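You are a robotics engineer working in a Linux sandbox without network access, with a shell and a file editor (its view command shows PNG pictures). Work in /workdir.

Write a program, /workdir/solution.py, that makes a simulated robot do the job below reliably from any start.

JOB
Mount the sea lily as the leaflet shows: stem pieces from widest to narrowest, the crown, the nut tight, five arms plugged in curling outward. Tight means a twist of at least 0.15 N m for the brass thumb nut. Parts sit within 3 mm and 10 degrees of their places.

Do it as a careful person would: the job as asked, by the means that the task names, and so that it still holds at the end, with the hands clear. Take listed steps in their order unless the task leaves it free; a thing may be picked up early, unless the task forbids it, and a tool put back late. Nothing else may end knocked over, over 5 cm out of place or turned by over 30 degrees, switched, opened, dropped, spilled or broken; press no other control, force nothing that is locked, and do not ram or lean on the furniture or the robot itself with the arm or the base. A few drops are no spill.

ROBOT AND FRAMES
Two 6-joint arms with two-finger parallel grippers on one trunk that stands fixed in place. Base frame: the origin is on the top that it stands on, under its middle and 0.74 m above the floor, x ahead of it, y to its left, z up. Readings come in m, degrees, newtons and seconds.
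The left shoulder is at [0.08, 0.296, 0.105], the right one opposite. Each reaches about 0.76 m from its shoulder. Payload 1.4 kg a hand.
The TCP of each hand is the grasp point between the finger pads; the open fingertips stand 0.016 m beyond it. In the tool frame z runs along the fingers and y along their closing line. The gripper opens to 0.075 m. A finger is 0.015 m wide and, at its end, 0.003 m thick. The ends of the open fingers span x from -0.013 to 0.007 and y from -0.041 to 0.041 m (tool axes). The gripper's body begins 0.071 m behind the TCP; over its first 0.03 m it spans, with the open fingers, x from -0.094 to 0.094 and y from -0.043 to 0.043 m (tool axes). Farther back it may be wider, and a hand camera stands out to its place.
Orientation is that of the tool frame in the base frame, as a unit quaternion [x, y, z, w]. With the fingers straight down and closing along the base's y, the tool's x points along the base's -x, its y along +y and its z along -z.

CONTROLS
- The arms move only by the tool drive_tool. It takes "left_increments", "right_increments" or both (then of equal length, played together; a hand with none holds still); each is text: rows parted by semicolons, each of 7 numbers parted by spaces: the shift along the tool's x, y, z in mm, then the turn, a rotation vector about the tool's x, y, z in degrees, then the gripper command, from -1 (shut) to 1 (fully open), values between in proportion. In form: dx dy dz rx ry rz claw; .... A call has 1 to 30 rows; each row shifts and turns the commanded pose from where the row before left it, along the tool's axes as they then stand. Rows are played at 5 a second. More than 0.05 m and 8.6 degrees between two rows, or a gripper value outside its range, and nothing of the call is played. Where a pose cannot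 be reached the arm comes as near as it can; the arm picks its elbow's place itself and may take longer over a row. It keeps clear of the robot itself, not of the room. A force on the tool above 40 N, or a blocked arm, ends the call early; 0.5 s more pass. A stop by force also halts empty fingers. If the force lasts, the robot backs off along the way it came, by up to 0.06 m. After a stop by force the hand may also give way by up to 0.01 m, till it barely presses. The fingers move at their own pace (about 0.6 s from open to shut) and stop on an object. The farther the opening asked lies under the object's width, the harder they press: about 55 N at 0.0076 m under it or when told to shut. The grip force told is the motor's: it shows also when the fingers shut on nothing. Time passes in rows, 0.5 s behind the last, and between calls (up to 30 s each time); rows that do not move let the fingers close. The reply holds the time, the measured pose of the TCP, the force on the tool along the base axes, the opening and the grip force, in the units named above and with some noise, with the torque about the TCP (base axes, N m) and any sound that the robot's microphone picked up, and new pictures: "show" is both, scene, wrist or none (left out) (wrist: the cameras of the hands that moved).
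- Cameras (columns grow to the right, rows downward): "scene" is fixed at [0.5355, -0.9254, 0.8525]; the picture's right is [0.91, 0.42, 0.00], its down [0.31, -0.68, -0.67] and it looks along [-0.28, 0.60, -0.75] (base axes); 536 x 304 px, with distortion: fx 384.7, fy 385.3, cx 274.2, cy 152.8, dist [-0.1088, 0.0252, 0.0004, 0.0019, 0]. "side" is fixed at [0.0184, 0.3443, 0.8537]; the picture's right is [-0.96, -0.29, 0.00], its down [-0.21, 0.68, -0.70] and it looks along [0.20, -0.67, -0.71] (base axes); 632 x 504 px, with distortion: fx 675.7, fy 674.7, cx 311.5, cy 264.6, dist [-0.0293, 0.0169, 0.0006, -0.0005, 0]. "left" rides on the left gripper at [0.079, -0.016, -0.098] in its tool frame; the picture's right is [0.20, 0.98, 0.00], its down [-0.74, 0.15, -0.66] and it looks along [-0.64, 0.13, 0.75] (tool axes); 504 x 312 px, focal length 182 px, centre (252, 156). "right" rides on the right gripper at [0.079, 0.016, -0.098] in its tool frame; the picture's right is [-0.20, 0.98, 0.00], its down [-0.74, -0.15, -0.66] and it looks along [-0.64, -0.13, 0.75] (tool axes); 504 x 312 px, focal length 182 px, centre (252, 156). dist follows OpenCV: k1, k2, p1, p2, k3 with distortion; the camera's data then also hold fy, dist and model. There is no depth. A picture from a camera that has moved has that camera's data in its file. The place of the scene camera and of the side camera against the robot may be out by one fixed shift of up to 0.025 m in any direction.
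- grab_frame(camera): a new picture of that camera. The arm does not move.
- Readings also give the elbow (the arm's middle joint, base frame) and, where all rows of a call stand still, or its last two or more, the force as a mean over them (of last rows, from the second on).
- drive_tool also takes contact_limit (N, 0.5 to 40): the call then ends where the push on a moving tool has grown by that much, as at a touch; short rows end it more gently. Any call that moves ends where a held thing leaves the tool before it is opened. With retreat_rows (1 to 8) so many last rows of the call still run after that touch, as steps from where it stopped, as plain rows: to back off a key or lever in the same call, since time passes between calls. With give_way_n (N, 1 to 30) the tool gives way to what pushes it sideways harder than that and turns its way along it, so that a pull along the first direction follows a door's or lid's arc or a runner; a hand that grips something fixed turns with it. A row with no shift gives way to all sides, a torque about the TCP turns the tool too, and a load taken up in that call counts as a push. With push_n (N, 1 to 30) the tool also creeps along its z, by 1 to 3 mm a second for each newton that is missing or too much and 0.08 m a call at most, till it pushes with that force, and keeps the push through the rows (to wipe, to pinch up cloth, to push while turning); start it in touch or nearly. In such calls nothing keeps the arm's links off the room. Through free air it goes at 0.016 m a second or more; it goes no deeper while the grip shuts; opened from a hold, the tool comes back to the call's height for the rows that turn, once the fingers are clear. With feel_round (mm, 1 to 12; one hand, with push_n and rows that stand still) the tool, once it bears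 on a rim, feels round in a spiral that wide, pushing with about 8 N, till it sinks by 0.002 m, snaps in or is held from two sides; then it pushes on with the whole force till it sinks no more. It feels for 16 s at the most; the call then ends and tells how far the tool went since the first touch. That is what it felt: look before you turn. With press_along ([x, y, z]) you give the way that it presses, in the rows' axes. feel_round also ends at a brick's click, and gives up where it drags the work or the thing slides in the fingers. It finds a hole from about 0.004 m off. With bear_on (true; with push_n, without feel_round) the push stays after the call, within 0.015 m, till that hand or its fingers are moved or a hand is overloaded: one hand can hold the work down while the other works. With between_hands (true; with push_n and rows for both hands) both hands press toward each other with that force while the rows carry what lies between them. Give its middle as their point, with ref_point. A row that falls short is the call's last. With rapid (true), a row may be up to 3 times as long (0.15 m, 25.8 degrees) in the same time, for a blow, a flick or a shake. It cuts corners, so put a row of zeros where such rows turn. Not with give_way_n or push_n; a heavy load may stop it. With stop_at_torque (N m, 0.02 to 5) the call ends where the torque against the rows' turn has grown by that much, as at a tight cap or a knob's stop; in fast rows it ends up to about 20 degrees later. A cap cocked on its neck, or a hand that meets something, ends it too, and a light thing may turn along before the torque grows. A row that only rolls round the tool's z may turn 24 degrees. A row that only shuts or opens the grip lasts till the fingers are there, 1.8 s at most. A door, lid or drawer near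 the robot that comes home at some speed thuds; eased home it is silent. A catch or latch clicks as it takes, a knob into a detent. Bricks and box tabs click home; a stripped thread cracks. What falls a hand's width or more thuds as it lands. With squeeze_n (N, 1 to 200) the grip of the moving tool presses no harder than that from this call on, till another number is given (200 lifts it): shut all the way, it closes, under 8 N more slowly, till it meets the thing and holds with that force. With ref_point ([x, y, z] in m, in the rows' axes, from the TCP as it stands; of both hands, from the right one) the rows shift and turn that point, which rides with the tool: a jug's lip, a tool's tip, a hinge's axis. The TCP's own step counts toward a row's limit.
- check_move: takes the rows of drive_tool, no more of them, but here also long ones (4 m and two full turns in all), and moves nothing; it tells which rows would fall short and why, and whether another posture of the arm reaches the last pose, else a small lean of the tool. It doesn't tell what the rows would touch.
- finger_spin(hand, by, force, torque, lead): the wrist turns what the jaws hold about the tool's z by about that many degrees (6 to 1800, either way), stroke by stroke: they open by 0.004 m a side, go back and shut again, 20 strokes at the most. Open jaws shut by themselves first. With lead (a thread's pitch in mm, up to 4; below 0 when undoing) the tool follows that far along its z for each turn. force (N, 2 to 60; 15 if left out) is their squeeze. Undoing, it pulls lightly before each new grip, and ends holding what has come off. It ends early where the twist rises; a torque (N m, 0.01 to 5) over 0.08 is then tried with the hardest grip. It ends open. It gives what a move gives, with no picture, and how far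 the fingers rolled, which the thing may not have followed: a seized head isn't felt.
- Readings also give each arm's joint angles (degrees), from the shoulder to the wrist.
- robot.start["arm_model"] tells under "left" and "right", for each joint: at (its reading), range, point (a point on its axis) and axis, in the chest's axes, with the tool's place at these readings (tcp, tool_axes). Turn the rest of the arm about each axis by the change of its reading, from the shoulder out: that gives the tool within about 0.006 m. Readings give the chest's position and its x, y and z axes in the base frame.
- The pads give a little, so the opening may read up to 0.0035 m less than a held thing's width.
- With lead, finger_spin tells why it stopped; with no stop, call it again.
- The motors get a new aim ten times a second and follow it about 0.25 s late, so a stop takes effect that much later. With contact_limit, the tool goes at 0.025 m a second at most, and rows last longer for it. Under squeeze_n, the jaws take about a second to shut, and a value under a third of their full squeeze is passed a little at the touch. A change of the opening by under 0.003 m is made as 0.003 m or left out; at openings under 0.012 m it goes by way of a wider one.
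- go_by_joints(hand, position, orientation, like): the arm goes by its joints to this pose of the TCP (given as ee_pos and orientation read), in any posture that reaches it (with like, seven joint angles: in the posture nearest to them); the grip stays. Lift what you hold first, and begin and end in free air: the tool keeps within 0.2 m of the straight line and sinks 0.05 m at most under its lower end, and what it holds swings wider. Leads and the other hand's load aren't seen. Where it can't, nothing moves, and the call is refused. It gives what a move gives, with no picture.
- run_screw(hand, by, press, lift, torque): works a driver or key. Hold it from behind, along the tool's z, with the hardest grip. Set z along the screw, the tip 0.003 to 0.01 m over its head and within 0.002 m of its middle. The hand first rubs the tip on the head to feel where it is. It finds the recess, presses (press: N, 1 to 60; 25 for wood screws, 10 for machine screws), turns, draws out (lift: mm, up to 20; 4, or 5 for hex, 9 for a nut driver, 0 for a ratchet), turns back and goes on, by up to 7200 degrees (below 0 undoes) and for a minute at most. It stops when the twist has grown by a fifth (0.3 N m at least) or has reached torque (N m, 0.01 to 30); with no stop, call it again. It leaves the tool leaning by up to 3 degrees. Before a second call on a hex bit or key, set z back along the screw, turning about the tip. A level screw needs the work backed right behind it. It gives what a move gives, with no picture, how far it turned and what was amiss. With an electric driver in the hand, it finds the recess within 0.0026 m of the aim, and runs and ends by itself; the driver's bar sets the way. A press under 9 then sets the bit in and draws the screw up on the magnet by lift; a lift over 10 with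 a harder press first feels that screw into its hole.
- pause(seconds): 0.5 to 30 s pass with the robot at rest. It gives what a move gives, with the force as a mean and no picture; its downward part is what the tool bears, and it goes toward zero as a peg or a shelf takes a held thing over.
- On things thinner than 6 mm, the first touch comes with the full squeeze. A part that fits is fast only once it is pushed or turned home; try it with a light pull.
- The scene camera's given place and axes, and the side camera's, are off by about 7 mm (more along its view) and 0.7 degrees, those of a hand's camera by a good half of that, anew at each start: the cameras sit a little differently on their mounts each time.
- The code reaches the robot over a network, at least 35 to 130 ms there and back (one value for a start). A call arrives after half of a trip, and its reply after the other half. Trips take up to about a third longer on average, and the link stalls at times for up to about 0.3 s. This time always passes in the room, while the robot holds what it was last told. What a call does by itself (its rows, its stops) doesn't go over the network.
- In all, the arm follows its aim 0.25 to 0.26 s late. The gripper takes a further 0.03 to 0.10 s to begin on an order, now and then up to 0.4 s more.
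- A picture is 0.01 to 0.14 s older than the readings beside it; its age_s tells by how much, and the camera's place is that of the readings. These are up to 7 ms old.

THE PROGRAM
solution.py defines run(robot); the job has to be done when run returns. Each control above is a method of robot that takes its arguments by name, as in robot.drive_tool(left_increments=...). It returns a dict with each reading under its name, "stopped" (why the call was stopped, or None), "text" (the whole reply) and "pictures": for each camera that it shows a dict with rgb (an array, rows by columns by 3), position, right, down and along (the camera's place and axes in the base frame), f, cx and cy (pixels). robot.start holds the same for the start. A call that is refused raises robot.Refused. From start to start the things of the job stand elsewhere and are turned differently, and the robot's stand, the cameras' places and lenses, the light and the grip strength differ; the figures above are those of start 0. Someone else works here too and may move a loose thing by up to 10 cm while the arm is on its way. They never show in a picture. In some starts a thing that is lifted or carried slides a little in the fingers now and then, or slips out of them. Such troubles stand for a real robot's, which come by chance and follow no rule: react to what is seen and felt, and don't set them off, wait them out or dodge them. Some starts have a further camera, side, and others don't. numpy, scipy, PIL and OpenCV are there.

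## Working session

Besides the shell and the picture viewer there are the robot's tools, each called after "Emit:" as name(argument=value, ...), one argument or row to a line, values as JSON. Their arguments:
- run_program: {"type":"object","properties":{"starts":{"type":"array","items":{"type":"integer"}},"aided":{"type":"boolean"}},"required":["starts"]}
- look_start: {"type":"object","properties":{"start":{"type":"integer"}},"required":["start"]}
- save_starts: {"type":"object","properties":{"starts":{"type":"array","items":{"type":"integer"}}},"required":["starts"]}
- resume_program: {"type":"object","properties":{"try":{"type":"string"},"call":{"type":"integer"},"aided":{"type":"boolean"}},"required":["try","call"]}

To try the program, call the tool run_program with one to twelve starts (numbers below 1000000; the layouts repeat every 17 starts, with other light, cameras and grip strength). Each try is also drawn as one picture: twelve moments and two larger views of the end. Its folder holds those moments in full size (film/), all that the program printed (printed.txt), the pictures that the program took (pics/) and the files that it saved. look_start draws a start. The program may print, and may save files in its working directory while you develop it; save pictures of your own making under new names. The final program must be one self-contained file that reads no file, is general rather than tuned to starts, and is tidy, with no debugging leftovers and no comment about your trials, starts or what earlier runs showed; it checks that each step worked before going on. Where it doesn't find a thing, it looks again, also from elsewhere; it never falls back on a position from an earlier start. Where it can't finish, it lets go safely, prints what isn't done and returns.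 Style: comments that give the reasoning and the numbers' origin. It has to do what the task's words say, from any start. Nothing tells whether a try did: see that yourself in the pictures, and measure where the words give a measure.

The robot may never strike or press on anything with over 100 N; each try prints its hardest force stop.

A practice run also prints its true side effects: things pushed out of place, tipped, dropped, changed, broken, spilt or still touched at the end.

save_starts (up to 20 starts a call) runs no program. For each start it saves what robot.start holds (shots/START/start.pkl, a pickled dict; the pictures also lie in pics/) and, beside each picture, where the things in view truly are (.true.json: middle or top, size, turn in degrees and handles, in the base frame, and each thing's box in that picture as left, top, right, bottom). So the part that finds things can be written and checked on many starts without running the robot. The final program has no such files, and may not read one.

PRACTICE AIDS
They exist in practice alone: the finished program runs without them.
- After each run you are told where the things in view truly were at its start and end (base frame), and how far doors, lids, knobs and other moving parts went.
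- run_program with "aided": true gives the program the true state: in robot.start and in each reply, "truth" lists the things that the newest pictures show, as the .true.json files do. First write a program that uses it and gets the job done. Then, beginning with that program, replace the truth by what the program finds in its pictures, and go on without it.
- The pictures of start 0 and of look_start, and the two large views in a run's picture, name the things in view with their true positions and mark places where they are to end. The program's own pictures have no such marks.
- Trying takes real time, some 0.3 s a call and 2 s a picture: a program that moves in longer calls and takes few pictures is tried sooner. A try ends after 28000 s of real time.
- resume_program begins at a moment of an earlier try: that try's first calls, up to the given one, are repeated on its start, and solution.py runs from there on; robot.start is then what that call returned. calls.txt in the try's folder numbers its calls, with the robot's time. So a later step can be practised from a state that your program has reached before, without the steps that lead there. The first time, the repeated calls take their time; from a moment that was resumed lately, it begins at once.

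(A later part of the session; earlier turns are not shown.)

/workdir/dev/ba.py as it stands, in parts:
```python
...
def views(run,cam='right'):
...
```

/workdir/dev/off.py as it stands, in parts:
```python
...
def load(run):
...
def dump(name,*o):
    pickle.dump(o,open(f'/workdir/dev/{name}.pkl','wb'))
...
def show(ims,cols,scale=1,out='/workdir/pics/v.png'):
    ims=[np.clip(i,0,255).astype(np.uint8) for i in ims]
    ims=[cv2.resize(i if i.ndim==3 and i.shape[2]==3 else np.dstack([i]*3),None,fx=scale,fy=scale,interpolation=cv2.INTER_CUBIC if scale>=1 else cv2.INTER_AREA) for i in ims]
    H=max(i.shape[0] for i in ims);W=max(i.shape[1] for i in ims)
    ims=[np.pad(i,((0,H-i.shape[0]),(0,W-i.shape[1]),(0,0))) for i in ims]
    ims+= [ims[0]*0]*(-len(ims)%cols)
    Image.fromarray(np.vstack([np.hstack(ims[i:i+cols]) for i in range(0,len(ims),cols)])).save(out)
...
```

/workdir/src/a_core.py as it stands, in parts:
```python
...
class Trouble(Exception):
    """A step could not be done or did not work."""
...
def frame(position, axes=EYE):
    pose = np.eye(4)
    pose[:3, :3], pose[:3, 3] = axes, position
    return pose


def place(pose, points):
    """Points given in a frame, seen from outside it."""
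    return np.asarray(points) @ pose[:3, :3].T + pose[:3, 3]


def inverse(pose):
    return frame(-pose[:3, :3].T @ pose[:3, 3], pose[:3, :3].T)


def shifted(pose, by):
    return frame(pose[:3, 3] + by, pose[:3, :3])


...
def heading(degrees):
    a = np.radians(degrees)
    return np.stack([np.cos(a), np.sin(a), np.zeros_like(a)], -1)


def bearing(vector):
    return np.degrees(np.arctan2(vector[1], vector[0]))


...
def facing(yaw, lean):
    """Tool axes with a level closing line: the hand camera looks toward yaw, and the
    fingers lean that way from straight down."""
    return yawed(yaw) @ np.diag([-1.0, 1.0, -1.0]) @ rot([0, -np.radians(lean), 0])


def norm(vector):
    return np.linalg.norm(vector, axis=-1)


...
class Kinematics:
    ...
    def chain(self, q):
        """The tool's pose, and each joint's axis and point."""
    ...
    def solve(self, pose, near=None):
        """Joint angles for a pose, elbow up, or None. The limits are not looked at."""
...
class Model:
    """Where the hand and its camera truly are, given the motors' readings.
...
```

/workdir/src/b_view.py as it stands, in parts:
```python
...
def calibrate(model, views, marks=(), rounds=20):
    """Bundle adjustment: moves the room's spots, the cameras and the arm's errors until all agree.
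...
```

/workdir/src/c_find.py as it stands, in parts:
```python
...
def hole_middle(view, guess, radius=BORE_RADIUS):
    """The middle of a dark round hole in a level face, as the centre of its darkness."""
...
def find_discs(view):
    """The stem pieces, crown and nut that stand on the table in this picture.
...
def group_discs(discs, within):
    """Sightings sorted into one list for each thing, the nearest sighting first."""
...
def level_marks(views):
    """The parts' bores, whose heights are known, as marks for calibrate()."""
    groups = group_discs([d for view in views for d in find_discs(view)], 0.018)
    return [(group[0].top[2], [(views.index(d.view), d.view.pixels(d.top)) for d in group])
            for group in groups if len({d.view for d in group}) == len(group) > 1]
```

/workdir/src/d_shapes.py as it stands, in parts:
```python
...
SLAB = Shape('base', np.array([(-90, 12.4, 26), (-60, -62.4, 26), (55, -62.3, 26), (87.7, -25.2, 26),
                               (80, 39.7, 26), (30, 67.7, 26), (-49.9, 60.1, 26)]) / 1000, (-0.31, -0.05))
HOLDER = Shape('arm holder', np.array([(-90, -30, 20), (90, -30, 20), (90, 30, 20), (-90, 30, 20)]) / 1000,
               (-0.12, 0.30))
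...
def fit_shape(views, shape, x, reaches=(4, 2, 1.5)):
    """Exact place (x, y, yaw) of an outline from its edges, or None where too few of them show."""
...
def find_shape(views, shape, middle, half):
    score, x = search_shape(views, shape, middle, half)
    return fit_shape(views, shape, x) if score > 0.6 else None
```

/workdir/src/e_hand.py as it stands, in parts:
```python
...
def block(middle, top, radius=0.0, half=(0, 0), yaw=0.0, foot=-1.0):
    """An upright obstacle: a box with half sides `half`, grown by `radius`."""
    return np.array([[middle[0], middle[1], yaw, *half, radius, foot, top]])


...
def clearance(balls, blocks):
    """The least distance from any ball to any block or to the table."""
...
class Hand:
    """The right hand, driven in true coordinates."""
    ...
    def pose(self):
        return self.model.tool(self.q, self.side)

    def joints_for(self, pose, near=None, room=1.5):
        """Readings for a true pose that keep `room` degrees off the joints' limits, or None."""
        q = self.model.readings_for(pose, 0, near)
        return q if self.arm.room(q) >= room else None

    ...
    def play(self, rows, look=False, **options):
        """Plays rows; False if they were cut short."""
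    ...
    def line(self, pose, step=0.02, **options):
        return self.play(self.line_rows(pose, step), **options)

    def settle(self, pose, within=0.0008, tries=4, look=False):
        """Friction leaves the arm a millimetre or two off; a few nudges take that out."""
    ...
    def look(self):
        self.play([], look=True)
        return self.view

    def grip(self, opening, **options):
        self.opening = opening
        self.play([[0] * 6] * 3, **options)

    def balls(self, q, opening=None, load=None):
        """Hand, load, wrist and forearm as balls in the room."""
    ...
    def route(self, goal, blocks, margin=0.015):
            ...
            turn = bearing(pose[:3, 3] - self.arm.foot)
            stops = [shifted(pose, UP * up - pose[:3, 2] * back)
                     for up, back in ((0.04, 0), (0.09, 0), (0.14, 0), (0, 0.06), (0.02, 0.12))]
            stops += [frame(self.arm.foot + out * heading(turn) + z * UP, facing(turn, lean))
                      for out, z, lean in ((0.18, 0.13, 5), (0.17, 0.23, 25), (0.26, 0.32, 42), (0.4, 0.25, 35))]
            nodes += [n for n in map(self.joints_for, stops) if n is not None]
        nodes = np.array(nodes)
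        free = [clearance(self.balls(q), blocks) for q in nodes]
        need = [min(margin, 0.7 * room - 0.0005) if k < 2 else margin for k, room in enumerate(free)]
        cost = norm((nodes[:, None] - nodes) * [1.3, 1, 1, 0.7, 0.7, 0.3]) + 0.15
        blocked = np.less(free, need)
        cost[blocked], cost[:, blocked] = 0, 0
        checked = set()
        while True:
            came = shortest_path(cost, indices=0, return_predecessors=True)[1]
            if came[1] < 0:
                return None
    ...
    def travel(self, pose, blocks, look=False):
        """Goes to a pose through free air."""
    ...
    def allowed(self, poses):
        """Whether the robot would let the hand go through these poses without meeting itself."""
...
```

```bash
cd /workdir/src && sed -i 's/min(margin, 0.7 \* room - 0.0005)/min(margin, room - 0.3 * abs(room) - 0.0005)/' e_hand.py && cat >> d_shapes.py <<'E'

def easel_blocks(spots):
    """The leaflet's easel as stacked obstacles, from the spots on its printed face.

    The face is 0.42 m wide and 0.265 m high, and rises at 60 degrees.
    """
    spots = spots[(spots[:, 2] > 0.008) & (spots[:, 2] < 0.28) & (norm(spots - [0.55, -0.1, 0.1]) < 0.45)]
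    best = (0, None, None)
    for yaw in range(-20, 110) if len(spots) else ():
        feet = spots @ heading(yaw) - spots[:, 2] / np.tan(np.radians(60))
        close = np.abs(feet[:, None] - feet) < 0.004
        best = max(best, (close.sum(1).max(), yaw, close[close.sum(1).argmax()]), key=lambda b: b[0])
    count, yaw, on_face = best
    if count < 15:
        return np.zeros((0, 8))
    spots, back, along = spots[on_face], heading(yaw), heading(yaw + 90)
    foot = np.median(spots @ back - spots[:, 2] / np.tan(np.radians(60)))
    low, high = np.percentile(spots @ along, [1, 99])
    half = max(0.21, 0.42 - (high - low) / 2 - 0.012)  # the part that wasn't seen may lie at either end
    fronts = foot + np.arange(12) * 0.022 / np.tan(np.radians(60))
    return np.vstack([block(back * (front + foot + 0.2) / 2 + along * (low + high) / 2, 0.022 * (k + 1),
                            half=((foot + 0.2 - front) / 2, half), yaw=np.radians(yaw))
                      for k, front in enumerate(fronts)])

E
cat > f_job.py <<'E'

# ---------------------------------------------------------------- the job

ROD_TOP, HOLDFAST_TOP = 0.176, 0.036
PARTS = {'widest stem piece': ('stem', 0.0178), 'wide stem piece': ('stem', 0.0155),
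         'middling stem piece': ('stem', 0.01325), 'narrow stem piece': ('stem', 0.0109),
         'narrowest stem piece': ('stem', 0.00885), 'crown': ('crown', 0.0292), 'nut': ('nut', 0.0113)}
# Hand poses to look from: distance and bearing from the arm's foot, height, turn of the camera from that
# bearing, lean. They pass over or short of the rod and exercise every joint.
SURVEY = [(0.27, -60, 0.15, 45, 0), (0.25, -60, 0.15, 100, 0), (0.2, -55, 0.2, 45, 20), (0.16, -35, 0.15, 0, -4),
          (0.15, 0, 0.15, 0, -4), (0.15, 35, 0.15, 0, -4), (0.17, 65, 0.16, 0, 0), (0.23, 65, 0.15, -100, 0),
          (0.22, 55, 0.21, -50, 28), (0.25, 30, 0.22, -35, 30), (0.24, 5, 0.25, 0, 32), (0.27, -15, 0.22, 35, 27),
          (0.3, -35, 0.195, 20, 15), (0.37, -35, 0.2, 35, 30), (0.38, -15, 0.22, -15, 27)]


def name_of(disc):
    names = [name for name, (kind, _) in PARTS.items() if kind == disc.kind]
    name = min(names, key=lambda n: abs(PARTS[n][1] - disc.radius))
    return name if abs(PARTS[name][1] - disc.radius) < 0.0015 else None


class Job:
    def __init__(self, robot):
        self.hand = Hand(robot)
        self.foot = self.hand.arm.foot
        self.loose = {}  # name: middle of the top face, for the parts that stand on the table
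        self.mounted = []
        self.base = self.holder = None
        self.easel = np.zeros((0, 8))
        self.views = []

    # ---- the scene

    def polar(self, out, turn, z, twist, lean):
        return frame(self.foot + out * heading(turn) + z * UP, facing(turn + twist, lean))

    @property
    def rod(self):
        return np.r_[self.base[:2], 0]

    def blocks(self, but=()):
        """Everything that the arm has to keep clear of."""
        blocks = [block(self.foot, 0.16, 0.045), block([0, 0], 1.0, 0.045), self.easel]
        blocks += [block(top, top[2], PARTS[name][1]) for name, top in self.loose.items() if name not in but]
        if self.base is not None:
            blocks += [block(self.rod, 0.027, 0.03, (0.06, 0.038), self.base[2]), block(self.rod, HOLDFAST_TOP, 0.03)]
            if 'rod' not in but:
                z = HOLDFAST_TOP
                for name in self.mounted:
                    kind, radius = PARTS[name]
                    blocks.append(block(self.rod, z + TOPS[kind], radius, foot=z))
                    z += TOPS[kind]
                blocks.append(block(self.rod, ROD_TOP, 0.003))
        if self.holder is not None and 'holder' not in but:
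            blocks.append(block(self.holder, 0.021, 0, (0.09, 0.03), self.holder[2]))
            blocks.append(block(self.holder, 0.107, 0, (0.075, 0.042), self.holder[2]))
        return np.vstack(blocks)

    def take_in(self, views):
        """Notes the loose parts that these pictures show."""
        discs = [d for view in views for d in find_discs(view)]
        crowns = [d for d in discs if d.kind == 'crown']
        # A socket of the crown, or the holdfast round the rod, can pass for a stem piece.
        discs = [d for d in discs if d.kind == 'crown' or not any(norm((d.top - c.top)[:2]) < 0.036 for c in crowns)]
        discs = [d for d in discs if self.base is None or norm((d.top - self.rod)[:2]) > 0.06]
        found = {}
        for group in sorted(group_discs(discs, 0.005), key=len):
            name = name_of(group[0]._replace(radius=np.median([d.radius for d in group[:3]])))
            if name and name not in self.mounted:
                found[name] = group[0].top
        self.loose.update(found)
        return found

    def survey(self):
        hand = self.hand
        for stop in SURVEY:
            self.views.append(hand.travel(self.polar(*stop), self.blocks(), look=True))
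        calibrate(hand.model, self.views)
        for _ in range(2):
            spots, misfit = calibrate(hand.model, self.views, level_marks(self.views), rounds=8)
        self.easel = easel_blocks(spots)
        self.base = find_shape(self.views, SLAB, [0.38, -0.3], 0.2)
        self.holder = find_shape(self.views, HOLDER, [0.52, -0.45], 0.24)
        self.take_in(self.views)

    # ---- round parts

    def lean_for_rod(self, z):
        """The least lean with which the wrist can hold the TCP at height z over the rod."""
        turn = bearing(self.rod - self.foot)
        for lean in range(8, 41, 2):
            if self.hand.joints_for(frame(self.rod + z * UP, facing(turn, lean)), room=3) is not None:
                return lean
        raise Trouble('the rod is out of reach')

    def choose_grasp(self, name, choices):
        """The first of (twist, lean) that is within reach and clear, as (hover, grasp), or None."""
        hand, top = self.hand, self.loose[name]
        kind, radius = PARTS[name]
        turn, out = bearing(top - self.foot), norm((top - self.foot)[:2])
        for twist, lean in choices:
            # The fingertips reach 16 mm past the TCP and stay 2.5 mm over the table.
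            grasp = frame([*top[:2], max(0.0185, top[2] - 0.003)], facing(turn + twist, lean))
            hover = shifted(grasp, 0.035 * UP + heading(turn) * np.clip(0.125 - out, 0, 0.03))
            joints = [hand.joints_for(pose, room=3) for pose in (hover, grasp)]
            if any(q is None for q in joints):
                continue
            others = self.blocks(but=[name])[1:]
            opening = min(0.075, 2 * radius + 0.018)
            if min(clearance(hand.balls(q, opening) + [0, 0, 0.005, 0], others) for q in joints) < 0.005:
                continue
            if out > 0.21 or hand.allowed([self.polar(0.22, turn, 0.12, np.clip(twist, -90, 90), 0), hover, grasp]):
                return hover, grasp
        return None

    def pick(self, name, choices):
        hand = self.hand
        kind, radius = PARTS[name]
        for _ in range(5):
            poses = self.choose_grasp(name, choices)
            if poses is None:
                return None
            hover, grasp = poses
            before = self.loose[name]
            hand.opening = 0.075
            view = hand.travel(hover, self.blocks(), look=True)
            if name not in self.take_in([view]):
                raise Trouble(f'lost sight of the {name}')
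            if norm(self.loose[name] - before) > 0.004:
                continue
            grasp = shifted(grasp, self.loose[name] - before)
            hand.opening = min(0.075, 2 * radius + 0.018)
            hand.line(shifted(grasp, 0.004 * UP))
            hand.settle(grasp, 0.001)
            hand.grip(0, look=True)
            top = hole_middle(hand.view, self.loose[name])
            held = place(inverse(hand.pose), top)
            say('grip', name, hand.width, hand.reply['right_grasp_force'], 'held', held * 1000)
            del self.loose[name]
            hand.load = np.array([[*place(inverse(hand.pose), top - UP * TOPS[kind] / 2), radius]])
            hand.line(hover)
            return held
        raise Trouble(f'the {name} does not stay in place')

E
cat > ../dev/harness.py <<'E'

import pickle as _pk, traceback as _tb
np.set_printoptions(precision=2,suppress=True,linewidth=220)
class _Log:
    def __init__(s,robot): s.r=robot;s.start=robot.start;s.Refused=robot.Refused;s.log=[('start',{},dict(robot.start))];s.t=0
    def __getattr__(s,n):
        f=getattr(s.r,n)
        def g(**k):
            r=f(**k);s.log.append((n,k,dict(r)));s.t=r.get('time',s.t)
            ex=[l for l in r['text'].split('\n') if not l.startswith(('left_','right_','time','chest','right joints allow','left joints allow','every row'))]
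            if ex and n!='check_move': say('   >>',n,{a:b for a,b in k.items() if 'incre' not in a},*[e[:230] for e in ex])
            return r
        return g
_L=None
def say(*a):
    print('[%d %.0f]'%(len(_L.log)-1,_L.t),*[('%.4g'%x if isinstance(x,float) else x) for x in a])
_run=run
def run(robot):
    global _L
    _L=_Log(robot)
    try: _run(_L)
    except Exception: print(_tb.format_exc()[-1500:])
    finally:
        if not getattr(robot,'replay',0): _pk.dump(_L.log,open('log.pkl','wb'))
E
cat > ../dev/mk.sh <<'E'
#!/bin/bash
cd /workdir; cat src/[a-y]_*.py $1 dev/harness.py > solution.py; python3 -c "import ast;ast.parse(open('solution.py').read())"
E
chmod +x ../dev/mk.sh
cat > ../dev/x1.py <<'E'
def run(robot):
    job=Job(robot);hand=job.hand
    job.survey();say('base',job.base,'holder',job.holder,list(job.loose),len(job.easel))
    name='wide stem piece'
    lean=job.lean_for_rod(0.206);say('lean',lean)
    held=job.pick(name,[(t,lean) for t in (0,-20,20,-40,40,-60,60,-80,80)])
    R=facing(bearing(job.rod-job.foot),lean)
    def at(z,off=0): return frame(job.rod+off+UP*(z+0.02)-R@held,R)
    v=hand.travel(at(ROD_TOP+0.008),job.blocks(),look=True)
    b=fit_shape([v],SLAB,job.base);say('base',None if b is None else (b-job.base)*1000)
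    top=place(hand.pose,held);say('held',(hole_middle(v,top)-top)*1000)
    def st(): return (place(hand.pose,held)-job.rod-UP*(0.02+ROD_TOP))*1000
    down=list(R.T@-UP)
    for off in ((0,0),(1,0),(-1,0),(0,1),(0,-1),(2,0),(-2,0),(0,2),(0,-2)):
        o=np.r_[off,0]/1000
        hand.settle(at(ROD_TOP+0.003,o),0.0006,5);a=st();f=hand.force
        hand.line(shifted(hand.pose,-UP*0.011),step=0.003)
        say('plain',off,a,'->',st(),'dF',hand.force-f)
        hand.line(at(ROD_TOP+0.006,o),step=0.005)
    for off in ((2,0),(0,-2),(-3,2)):
        o=np.r_[off,0]/1000
        hand.settle(at(ROD_TOP+0.002,o),0.0006,5);a=st();f=hand.force
        hand.play([[0]*6]*5,push_n=8,feel_round=5,press_along=down)
        say('feel',off,a,'->',st(),'dF',hand.force-f)
        v=hand.look();top=place(hand.pose,held);say('held',(hole_middle(v,top)-top)*1000)
        hand.line(shifted(hand.pose,UP*(0.008-st()[2]/1000)),step=0.008)
        hand.settle(at(ROD_TOP+0.006,o))
    hand.settle(at(ROD_TOP+0.002))
    hand.play([[0]*6]*5,push_n=8,feel_round=5,press_along=down);say('last',st())
    hand.line(frame([*hand.pose[:2,3],0.108],R),step=0.01);say(st(),hand.force)
    hand.grip(0.06,look=True)
    hand.line(shifted(hand.pose,UP*0.09),look=True)
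E
../dev/mk.sh dev/x1.py
```

```text
(no output)
```

Emit:
run_program(
  starts=[3,7,9],
  aided=true,
)

```text
start 3: the program ran to its end; ended at 230 s after 119 calls; force stops 0; side effects: none; picture: runs/009_start3/film.png
truly, at the start (base frame, m): sea lily base middle [0.368, -0.284, 0.088], turned -60.0 degrees; widest stem piece middle [0.199, -0.253, 0.01], turned -48.0 degrees; wide stem piece middle [0.266, -0.081, 0.01], turned -29.0 degrees; middling stem piece middle [0.118, -0.127, 0.01], turned -41.0 degrees; narrow stem piece middle [0.211, -0.32, 0.01], turned -9.0 degrees; narrowest stem piece middle [0.244, -0.147, 0.01], turned -44.0 degrees; sea lily crown middle [0.34, -0.496, 0.015], turned -49.0 degrees; feathery arm middle [0.508, -0.415, 0.056], turned 54.0 degrees; feathery arm middle [0.535, -0.435, 0.056], turned 54.0 degrees; feathery arm middle [0.563, -0.456, 0.056], turned 54.0 degrees; feathery arm middle [0.59, -0.476, 0.056], turned 54.0 degrees; feathery arm middle [0.617, -0.496, 0.056], turned 54.0 degrees; brass thumb nut middle [0.261, -0.358, 0.006], turned -150.0 degrees; sea lily leaflet middle [0.511, -0.045, 0.133], turned -40.0 degrees; arm holder middle [0.552, -0.47, 0.011], turned -36.0 degrees
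truly, at the end (base frame, m): sea lily base middle [0.368, -0.284, 0.088], turned -60.0 degrees; widest stem piece middle [0.199, -0.253, 0.01], turned -48.0 degrees; wide stem piece middle [0.367, -0.286, 0.046], turned -64.0 degrees; middling stem piece middle [0.118, -0.127, 0.01], turned -41.0 degrees; narrow stem piece middle [0.211, -0.32, 0.01], turned -9.0 degrees; narrowest stem piece middle [0.244, -0.147, 0.01], turned -44.0 degrees; sea lily crown middle [0.34, -0.496, 0.015], turned -49.0 degrees; feathery arm middle [0.508, -0.415, 0.056], turned 54.0 degrees; feathery arm middle [0.535, -0.435, 0.056], turned 54.0 degrees; feathery arm middle [0.563, -0.456, 0.056], turned 54.0 degrees; feathery arm middle [0.59, -0.476, 0.056], turned 54.0 degrees; feathery arm middle [0.617, -0.496, 0.056], turned 54.0 degrees; brass thumb nut middle [0.261, -0.358, 0.006], turned -150.0 degrees; sea lily leaflet middle [0.511, -0.045, 0.133], turned -40.0 degrees; arm holder middle [0.552, -0.47, 0.011], turned -36.0 degrees
[15 41] base [ 0.37 -0.29  5.23] holder [ 0.55 -0.47  2.5 ] ['middling stem piece', 'widest stem piece', 'narrow stem piece', 'nut', 'crown', 'narrowest stem piece', 'wide stem piece'] 12
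[15 41] lean 14
[19 62] grip wide stem piece 0.029 52.2 held [-0.45  0.44 -1.8 ]
[21 68] base [-0.24  0.67  0.21]
[21 68] held [-0.51  0.22  0.  ]
[27 73] plain (0, 0) [-0.27  0.21  3.29] -> [-0.59  0.2  -9.94] dF [-0.4  0.5 -0.6]
[33 79] plain (1, 0) [ 0.74 -0.36  2.77] -> [  0.61  -1.02 -10.17] dF [0.6 0.  0. ]
[40 86] plain (-1, 0) [-1.03  0.09  3.81] -> [-0.58  0.19 -7.42] dF [ 2.8 -1.7  0. ]
[46 91] plain (0, 1) [-0.29  1.51  3.11] -> [-0.76  1.11 -4.55] dF [ 3.2 -1.4  2.7]
[53 97] plain (0, -1) [-0.05 -1.65  3.37] -> [-0.64 -1.35 -6.43] dF [-10.3  -0.4  -7.7]
[60 104] plain (2, 0) [2.37 0.27 1.11] -> [ 1.62  0.14 -0.58] dF [ 4.9 -0.3  7.2]
[65 108] plain (-2, 0) [-2.4  -0.31  3.3 ] -> [-3.06 -0.35 -0.87] dF [0.2 0.6 5. ]
[71 114] plain (0, 2) [0.19 2.41 2.76] -> [-0.86  2.39 -0.64] dF [ 2.9 -0.1  6.8]
[78 120] plain (0, -2) [-0.08 -1.15  2.98] -> [-0.47 -0.89 -2.35] dF [ 0.4 -0.3  2.3]
[83 141]    >> drive_tool {'push_n': 8, 'feel_round': 5, 'press_along': [np.float64(0.24192189559966773), np.float64(0.0), np.float64(0.9702957262759965)]} the right tool went since the first touch: [0.001, 0.0, 0.0]
[83 141] feel (2, 0) [2.29 0.06 2.34] -> [ 3.77 -0.61 -1.2 ] dF [-3.38 -0.23 10.19]
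[84 142] held [-0.47  0.21  0.  ]
[93 166]    >> drive_tool {'push_n': 8, 'feel_round': 5, 'press_along': [np.float64(0.24192189559966773), np.float64(0.0), np.float64(0.9702957262759965)]} the right tool went since the first touch: [0.0009, -0.0003, -0.0001]
[93 166] feel (0, -2) [-0.52 -2.1   2.11] -> [ 0.41 -4.09 -1.52] dF [-2.94 -1.05 11.9 ]
[94 167] held [-0.43  0.15  0.  ]
[105 192]    >> drive_tool {'push_n': 8, 'feel_round': 5, 'press_along': [np.float64(0.24192189559966773), np.float64(0.0), np.float64(0.9702957262759965)]} the right tool went since the first touch: [0.0008, -0.0003, 0.0001]
[105 192] feel (-3, 2) [-3.32  1.93  2.74] -> [-1.02  1.39 -1.27] dF [ 0.29  0.78 12.58]
[106 194] held [-0.43  0.25 -0.  ]
[116 225]    >> drive_tool {'push_n': 8, 'feel_round': 5, 'press_along': [np.float64(0.24192189559966773), np.float64(0.0), np.float64(0.9702957262759965)]} the right tool went since the first touch: [0.0005, -0.0003, -0.0653]
[116 225] last [  1.08   1.18 -77.9 ]
[117 226] [  1.22   0.82 -83.65] [ 4.9 -0.7  7.9]

start 7: the program ran to its end; ended at 216 s after 113 calls; force stops 0; side effects: none; picture: runs/009_start7/film.png
truly, at the start (base frame, m): sea lily base middle [0.366, -0.255, 0.088], turned -62.0 degrees; widest stem piece middle [0.181, -0.246, 0.01], turned -46.0 degrees; wide stem piece middle [0.303, -0.081, 0.01], turned -25.0 degrees; middling stem piece middle [0.127, -0.094, 0.01], turned -13.0 degrees; narrow stem piece middle [0.149, -0.357, 0.01], turned -11.0 degrees; narrowest stem piece middle [0.199, -0.155, 0.01], turned -62.0 degrees; sea lily crown middle [0.411, -0.507, 0.015], turned -32.0 degrees; feathery arm middle [0.462, -0.396, 0.056], turned 70.0 degrees; feathery arm middle [0.494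, -0.407, 0.056], turned 70.0 degrees; feathery arm middle [0.526, -0.418, 0.056], turned 70.0 degrees; feathery arm middle [0.558, -0.43, 0.056], turned 70.0 degrees; feathery arm middle [0.59, -0.441, 0.056], turned 70.0 degrees; brass thumb nut middle [0.326, -0.429, 0.006], turned -161.0 degrees; arm holder middle [0.52, -0.436, 0.011], turned -20.0 degrees
truly, at the end (base frame, m): sea lily base middle [0.366, -0.255, 0.088], turned -62.0 degrees; widest stem piece middle [0.181, -0.246, 0.01], turned -46.0 degrees; wide stem piece middle [0.363, -0.256, 0.046], turned -63.0 degrees; middling stem piece middle [0.127, -0.094, 0.01], turned -13.0 degrees; narrow stem piece middle [0.149, -0.357, 0.01], turned -11.0 degrees; narrowest stem piece middle [0.199, -0.155, 0.01], turned -62.0 degrees; sea lily crown middle [0.411, -0.507, 0.015], turned -32.0 degrees; feathery arm middle [0.462, -0.396, 0.056], turned 70.0 degrees; feathery arm middle [0.494, -0.407, 0.056], turned 70.0 degrees; feathery arm middle [0.526, -0.418, 0.056], turned 70.0 degrees; feathery arm middle [0.558, -0.43, 0.056], turned 70.0 degrees; feathery arm middle [0.59, -0.441, 0.056], turned 70.0 degrees; brass thumb nut middle [0.326, -0.429, 0.006], turned -161.0 degrees; sea lily leaflet middle [0.597, -0.16, 0.133], turned -50.0 degrees; arm holder middle [0.52, -0.436, 0.011], turned -20.0 degrees
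[15 41] base [ 0.35 -0.26  5.2 ] holder [ 0.5  -0.44  2.79] ['middling stem piece', 'narrow stem piece', 'narrowest stem piece', 'wide stem piece', 'widest stem piece', 'nut', 'crown'] 12
[15 41] lean 12
[21 64] grip wide stem piece 0.0292 53.8 held [ 0.9  -0.75 -1.99]
[23 70] base [0.29 0.26 4.22]
[23 70] held [-0.42 -0.11 -0.  ]
[29 76] plain (0, 0) [0.43 0.03 3.71] -> [  1.1   -0.05 -10.11] dF [11.7  0.5  8.9]
[36 82] plain (1, 0) [1.23 0.39 2.13] -> [ 0.42 -0.84 -9.87] dF [4.1 0.3 2.1]
[39 86] plain (-1, 0) [-1.08 -0.3   3.2 ] -> [-1.96 -0.52 -1.05] dF [ 8.5  0.5 10.5]
[45 91] plain (0, 1) [-0.04  1.02  3.24] -> [-0.04  1.16 -0.92] dF [ 0.5 -0.5  3.6]
[52 97] plain (0, -1) [ 0.08 -0.97  3.15] -> [ 0.64 -0.9  -8.15] dF [1.8 1.1 3.9]
[59 103] plain (2, 0) [ 2.52 -1.05  2.83] -> [ 2.81 -0.98 -1.04] dF [ 3.8 -0.4  7.6]
[66 110] plain (-2, 0) [-2.35 -0.03  3.23] -> [-2.53 -0.04 -1.09] dF [ 3.5 -0.2  6.1]
[73 116] plain (0, 2) [0.3  2.31 2.84] -> [-0.21  1.98 -1.  ] dF [-1.6 -0.6  5.1]
[77 120] plain (0, -2) [ 0.06 -2.11  3.23] -> [-0.45 -1.92 -0.99] dF [-6.7  1.   1.1]
[84 137] feel (2, 0) [1.02 0.04 2.07] -> [  0.93   0.07 -78.1 ] dF [4.42 0.15 3.8 ]
[85 138] held [-1.23 -0.37 -0.  ]
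[90 161]    >> drive_tool {'push_n': 8, 'feel_round': 5, 'press_along': [np.float64(0.20791169081775934), np.float64(0.0), np.float64(0.9781476007338057)]} the right tool went since the first touch: [0.0014, 0.0014, -0.0116] stopped in row 5 (right hand): it sank and bears again, or is held from two sides; the commanded pose is now the measured one
[90 161] feel (0, -2) [-0.01 -2.28  1.5 ] -> [  0.27  -0.59 -12.57] dF [-2.55 -0.5  10.31]
[91 162] held [-0.05 -0.23  0.  ]
[100 186]    >> drive_tool {'push_n': 8, 'feel_round': 5, 'press_along': [np.float64(0.20791169081775934), np.float64(0.0), np.float64(0.9781476007338057)]} the right tool went since the first touch: [0.0006, 0.0009, -0.0002]
[100 186] feel (-3, 2) [-2.64  2.94  2.31] -> [-1.8   4.14 -2.86] dF [-1.58  0.31 12.51]
[101 187] held [-0.13 -0.27  0.  ]
[110 210]    >> drive_tool {'push_n': 8, 'feel_round': 5, 'press_along': [np.float64(0.20791169081775934), np.float64(0.0), np.float64(0.9781476007338057)]} the right tool went since the first touch: [0.003, -0.0003, -0.0426] stopped in row 5 (right hand): it sank and bears again, or is held from two sides; the commanded pose is now the measured one
[110 210] last [  1.26  -0.87 -43.53]
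[111 212] [  0.99  -0.21 -83.69] [4.6 2.  5.3]

start 9: the program ran to its end; ended at 208 s after 113 calls; force stops 0; side effects: none; picture: runs/009_start9/film.png
truly, at the start (base frame, m): sea lily base middle [0.323, -0.278, 0.088], turned -8.0 degrees; widest stem piece middle [0.135, -0.23, 0.01], turned -30.0 degrees; wide stem piece middle [0.188, -0.128, 0.01], turned -45.0 degrees; middling stem piece middle [0.116, -0.174, 0.01], turned -38.0 degrees; narrow stem piece middle [0.182, -0.366, 0.01], turned -60.0 degrees; narrowest stem piece middle [0.16, -0.319, 0.01], turned -54.0 degrees; sea lily crown middle [0.236, -0.477, 0.015], turned -41.0 degrees; feathery arm middle [0.508, -0.415, 0.056], turned 55.0 degrees; feathery arm middle [0.535, -0.434, 0.056], turned 55.0 degrees; feathery arm middle [0.563, -0.454, 0.056], turned 55.0 degrees; feathery arm middle [0.591, -0.474, 0.056], turned 55.0 degrees; feathery arm middle [0.619, -0.493, 0.056], turned 55.0 degrees; brass thumb nut middle [0.387, -0.454, 0.006], turned -121.0 degrees; arm holder middle [0.552, -0.469, 0.011], turned -35.0 degrees
truly, at the end (base frame, m): sea lily base middle [0.323, -0.278, 0.088], turned -8.0 degrees; widest stem piece middle [0.135, -0.23, 0.01], turned -30.0 degrees; wide stem piece middle [0.323, -0.281, 0.046], turned -41.0 degrees; middling stem piece middle [0.116, -0.174, 0.01], turned -38.0 degrees; narrow stem piece middle [0.182, -0.366, 0.01], turned -60.0 degrees; narrowest stem piece middle [0.16, -0.319, 0.01], turned -54.0 degrees; sea lily crown middle [0.236, -0.477, 0.015], turned -41.0 degrees; feathery arm middle [0.508, -0.415, 0.056], turned 55.0 degrees; feathery arm middle [0.535, -0.434, 0.056], turned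 55.0 degrees; feathery arm middle [0.563, -0.454, 0.056], turned 55.0 degrees; feathery arm middle [0.591, -0.474, 0.056], turned 55.0 degrees; feathery arm middle [0.619, -0.493, 0.056], turned 55.0 degrees; brass thumb nut middle [0.387, -0.454, 0.006], turned -121.0 degrees; sea lily leaflet middle [0.549, -0.142, 0.133], turned -42.0 degrees; arm holder middle [0.552, -0.469, 0.011], turned -35.0 degrees
[15 41] base [ 0.32 -0.29  6.13] holder [ 0.55 -0.48  2.52] ['widest stem piece', 'narrowest stem piece', 'narrow stem piece', 'middling stem piece', 'wide stem piece', 'nut', 'crown'] 12
[15 41] lean 14
[24 66] grip wide stem piece 0.029 60 held [-0.22 -0.38 -2.45]
[26 72] base [-0.41  0.52 -0.83]
[26 72] held [-0.54  0.48  0.  ]
[32 77] plain (0, 0) [0.55 0.59 2.66] -> [-0.24  0.39 -7.58] dF [ 4.2 -0.6  4.8]
[36 81] plain (1, 0) [0.89 0.23 3.32] -> [ 0.37  0.01 -9.83] dF [-1.3  0.4 -0.6]
[39 85] plain (-1, 0) [-0.89  0.18  3.53] -> [-0.77 -0.11 -7.49] dF [-2.5  0.4 -0.3]
[46 91] plain (0, 1) [-0.35  1.13  2.48] -> [ 0.68  1.19 -1.08] dF [ 2.1 -0.2  7.1]
[53 98] plain (0, -1) [-0.31 -1.25  4.04] -> [-0.59 -0.87 -6.33] dF [-3.8 -1.3 -4.3]
[58 102] plain (2, 0) [1.82 0.1  3.15] -> [ 1.96  0.08 -1.12] dF [-0.8  0.2  4.3]
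[65 109] plain (-2, 0) [-3.4  -0.41  2.89] -> [-4.04 -0.07 -1.1 ] dF [ 6.   2.  10.1]
[72 115] plain (0, 2) [0.04 2.62 3.36] -> [-1.17  2.32 -1.09] dF [2.2 0.2 8.2]
[79 121] plain (0, -2) [-1.33 -2.53  2.95] -> [-0.15 -1.34 -7.09] dF [2.9 0.5 2.9]
[84 142]    >> drive_tool {'push_n': 8, 'feel_round': 5, 'press_along': [np.float64(0.24192189559966773), np.float64(0.0), np.float64(0.9702957262759965)]} the right tool went since the first touch: [0.0007, -0.0007, 0.0001]
[84 142] feel (2, 0) [2.06 0.37 1.98] -> [ 2.44 -1.66 -1.3 ] dF [-2.68  0.2  10.79]
[85 143] held [-0.24  0.61 -0.  ]
[95 163]    >> drive_tool {'push_n': 8, 'feel_round': 5, 'press_along': [np.float64(0.24192189559966773), np.float64(0.0), np.float64(0.9702957262759965)]} the right tool went since the first touch: [-0.0001, 0.0005, -0.064]
[95 163] feel (0, -2) [-0.21 -2.06  1.54] -> [ -1.02  -0.55 -76.95] dF [1.76 0.23 3.53]
[96 164] held [ 0.51  1.42 -0.  ]
[101 187]    >> drive_tool {'push_n': 8, 'feel_round': 5, 'press_along': [np.float64(0.24192189559966773), np.float64(0.0), np.float64(0.9702957262759965)]} the right tool went since the first touch: [0.0008, -0.0007, 0.0001]
[101 187] feel (-3, 2) [-3.03  2.17  2.02] -> [-3.21  0.24 -1.44] dF [-6.31  0.93  8.99]
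[102 188] held [-0.32  0.49 -0.  ]
[110 203]    >> drive_tool {'push_n': 8, 'feel_round': 5, 'press_along': [np.float64(0.24192189559966773), np.float64(0.0), np.float64(0.9702957262759965)]} the right tool went since the first touch: [0.0002, -0.0003, -0.0665]
[110 203] last [ -0.76   0.21 -79.61]
[111 204] [ -0.48   0.44 -85.07] [2.8 0.1 2.1]
```

```bash
cd /workdir/dev; cat > u9.py <<'E'
exec(open('off.py').read())
L=pickle.load(open(f'/workdir/runs/{sys.argv[1]}/log.pkl','rb'))
st=L[0][2];m=Model(st);q=m.joints(st);cmd=m.arm.chain(q)[0];qc=q
for i,(n,k,r) in enumerate(L[1:int(sys.argv[3])],1):
    if n!='drive_tool': continue
    rows=[[float(x) for x in row.split()] for row in k['right_increments'].split(';')]
    for w in rows: cmd=cmd@frame(np.array(w[:3])/1000,rot(np.radians(w[3:6])))
    q2=m.joints(r);qc2=m.arm.solve(cmd,q2)
    f=lambda a:np.array2string(np.degrees(a),formatter={'float':lambda x:'%6.2f'%x})
    if i>=int(sys.argv[2]): print('%3d %2d'%(i,len(rows)),'dcmd',f(qc2-qc),'dq',f(q2-q),'lag',f(qc2-q2),r['right_ft_force'])
    q,qc=q2,qc2
E
python3 u9.py 009_start3 8 58
```

```text
Traceback (most recent call last):
  File "/workdir/dev/u9.py", line 2, in <module>
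    L=pickle.load(open(f'/workdir/runs/{sys.argv[1]}/log.pkl','rb'))
                  ~~~~^^^^^^^^^^^^^^^^^^^^^^^^^^^^^^^^^^^^^^^^^^^^^
FileNotFoundError: [Errno 2] No such file or directory: '/workdir/runs/009_start3/log.pkl'
```

```bash
cd /workdir/runs/009_start3; ls -la . | head -20; tail -5 printed.txt | cut -c1-300; head -20 calls.txt | cut -c1-250; ls -la ../008_start0/log.pkl; ls pics | head
```

```text
total 1408
drwxr-xr-x  4 agent agent    4096 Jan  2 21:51 .
drwxr-xr-x 26 agent agent    4096 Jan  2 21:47 ..
-rw-r--r--  1 agent agent    2571 Jan  1  1970 calls.txt
drwxr-xr-x  2 agent agent    4096 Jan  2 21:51 film
-rw-r--r--  1 agent agent 1362209 Jan  1  1970 film.png
drwxr-xr-x  2 agent agent    4096 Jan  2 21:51 pics
-rw-r--r--  1 agent agent    2441 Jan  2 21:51 printed.txt
-rw-r--r--  1 agent agent   49929 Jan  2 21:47 solution.py
[105 192] feel (-3, 2) [-3.32  1.93  2.74] -> [-1.02  1.39 -1.27] dF [ 0.29  0.78 12.58]
[106 194] held [-0.43  0.25 -0.  ]
[116 225]    >> drive_tool {'push_n': 8, 'feel_round': 5, 'press_along': [np.float64(0.24192189559966773), np.float64(0.0), np.float64(0.9702957262759965)]} the right tool went since the first touch: [0.0005, -0.0003, -0.0653]
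[116 225] last [  1.08   1.18 -77.9 ]
[117 226] [  1.22   0.82 -83.65] [ 4.9 -0.7  7.9]
1 2.2 s drive_tool
2 5.4 s drive_tool
3 8.6 s drive_tool
4 11.2 s drive_tool
5 13.8 s drive_tool
6 16.4 s drive_tool
7 18.8 s drive_tool
8 23.4 s drive_tool
9 26.4 s drive_tool
10 28.8 s drive_tool
11 31.2 s drive_tool
12 33.5 s drive_tool
13 36.1 s drive_tool
14 38.3 s drive_tool
15 40.9 s drive_tool
16 58.2 s drive_tool
17 59.2 s drive_tool
18 59.9 s drive_tool
19 61.7 s drive_tool
20 62.6 s drive_tool
-rw-r--r-- 1 agent agent 12883522 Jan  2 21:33 ../008_start0/log.pkl
000_left.json
000_left.png
000_right.json
000_right.png
000_scene.json
000_scene.png
000_side.json
000_side.png
001_right.json
001_right.png
```

```bash
cd /workdir/dev; sed -i "s/if not getattr(robot,'replay',0): _pk/if 'REPLAY' not in globals(): _pk/" harness.py; cat > x2.py <<'E'
def run(robot):
    job=Job(robot);hand=job.hand;rng=np.random.default_rng(1)
    hand.travel(job.polar(0.3,-30,0.2,0,20),job.blocks())
    for k in range(24):
        hand.line(shifted(hand.pose,rng.normal(size=3)*(0.004 if k<12 else 0.001)))
    for k in range(6):
        hand.line(shifted(hand.pose,UP*0.01*(-1)**k),step=0.002)
    for k in range(4): hand.play([[0]*6]*5)
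E
./mk.sh dev/x2.py
```

```text
(no output)
```

Emit:
run_program(
  starts=[3,7],
)

```text
start 3: the program ran to its end; ended at 38 s after 35 calls; force stops 0; side effects: none; picture: runs/010_start3/film.png
truly, at the start (base frame, m): sea lily base middle [0.368, -0.284, 0.088], turned -60.0 degrees; widest stem piece middle [0.199, -0.253, 0.01], turned -48.0 degrees; wide stem piece middle [0.266, -0.081, 0.01], turned -29.0 degrees; middling stem piece middle [0.118, -0.127, 0.01], turned -41.0 degrees; narrow stem piece middle [0.211, -0.32, 0.01], turned -9.0 degrees; narrowest stem piece middle [0.244, -0.147, 0.01], turned -44.0 degrees; sea lily crown middle [0.34, -0.496, 0.015], turned -49.0 degrees; feathery arm middle [0.508, -0.415, 0.056], turned 54.0 degrees; feathery arm middle [0.535, -0.435, 0.056], turned 54.0 degrees; feathery arm middle [0.563, -0.456, 0.056], turned 54.0 degrees; feathery arm middle [0.59, -0.476, 0.056], turned 54.0 degrees; feathery arm middle [0.617, -0.496, 0.056], turned 54.0 degrees; brass thumb nut middle [0.261, -0.358, 0.006], turned -150.0 degrees; sea lily leaflet middle [0.511, -0.045, 0.133], turned -40.0 degrees; arm holder middle [0.552, -0.47, 0.011], turned -36.0 degrees
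truly, at the end (base frame, m): sea lily base middle [0.368, -0.284, 0.088], turned -60.0 degrees; widest stem piece middle [0.199, -0.253, 0.01], turned -48.0 degrees; wide stem piece middle [0.266, -0.081, 0.01], turned -29.0 degrees; middling stem piece middle [0.118, -0.127, 0.01], turned -41.0 degrees; narrow stem piece middle [0.211, -0.32, 0.01], turned -9.0 degrees; narrowest stem piece middle [0.244, -0.147, 0.01], turned -44.0 degrees; sea lily crown middle [0.34, -0.496, 0.015], turned -49.0 degrees; feathery arm middle [0.508, -0.415, 0.056], turned 54.0 degrees; feathery arm middle [0.535, -0.435, 0.056], turned 54.0 degrees; feathery arm middle [0.563, -0.456, 0.056], turned 54.0 degrees; feathery arm middle [0.59, -0.476, 0.056], turned 54.0 degrees; feathery arm middle [0.617, -0.496, 0.056], turned 54.0 degrees; brass thumb nut middle [0.261, -0.358, 0.006], turned -150.0 degrees; arm holder middle [0.552, -0.47, 0.011], turned -36.0 degrees; sea lily leaflet middle [0.511, -0.045, 0.133], turned -40.0 degrees

start 7: the program ran to its end; ended at 38 s after 35 calls; force stops 0; side effects: none; picture: runs/010_start7/film.png
truly, at the start (base frame, m): sea lily base middle [0.366, -0.255, 0.088], turned -62.0 degrees; widest stem piece middle [0.181, -0.246, 0.01], turned -46.0 degrees; wide stem piece middle [0.303, -0.081, 0.01], turned -25.0 degrees; middling stem piece middle [0.127, -0.094, 0.01], turned -13.0 degrees; narrow stem piece middle [0.149, -0.357, 0.01], turned -11.0 degrees; narrowest stem piece middle [0.199, -0.155, 0.01], turned -62.0 degrees; sea lily crown middle [0.411, -0.507, 0.015], turned -32.0 degrees; feathery arm middle [0.462, -0.396, 0.056], turned 70.0 degrees; feathery arm middle [0.494,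 -0.407, 0.056], turned 70.0 degrees; feathery arm middle [0.526, -0.418, 0.056], turned 70.0 degrees; feathery arm middle [0.558, -0.43, 0.056], turned 70.0 degrees; feathery arm middle [0.59, -0.441, 0.056], turned 70.0 degrees; brass thumb nut middle [0.326, -0.429, 0.006], turned -161.0 degrees; arm holder middle [0.52, -0.436, 0.011], turned -20.0 degrees
truly, at the end (base frame, m): sea lily base middle [0.366, -0.255, 0.088], turned -62.0 degrees; widest stem piece middle [0.181, -0.246, 0.01], turned -46.0 degrees; wide stem piece middle [0.303, -0.081, 0.01], turned -25.0 degrees; middling stem piece middle [0.127, -0.094, 0.01], turned -13.0 degrees; narrow stem piece middle [0.149, -0.357, 0.01], turned -11.0 degrees; narrowest stem piece middle [0.199, -0.155, 0.01], turned -62.0 degrees; sea lily crown middle [0.411, -0.507, 0.015], turned -32.0 degrees; feathery arm middle [0.462, -0.396, 0.056], turned 70.0 degrees; feathery arm middle [0.494, -0.407, 0.056], turned 70.0 degrees; feathery arm middle [0.526, -0.418, 0.056], turned 70.0 degrees; feathery arm middle [0.558, -0.43, 0.056], turned 70.0 degrees; feathery arm middle [0.59, -0.441, 0.056], turned 70.0 degrees; brass thumb nut middle [0.326, -0.429, 0.006], turned -161.0 degrees; arm holder middle [0.52, -0.436, 0.011], turned -20.0 degrees; sea lily leaflet middle [0.597, -0.16, 0.133], turned -50.0 degrees
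```

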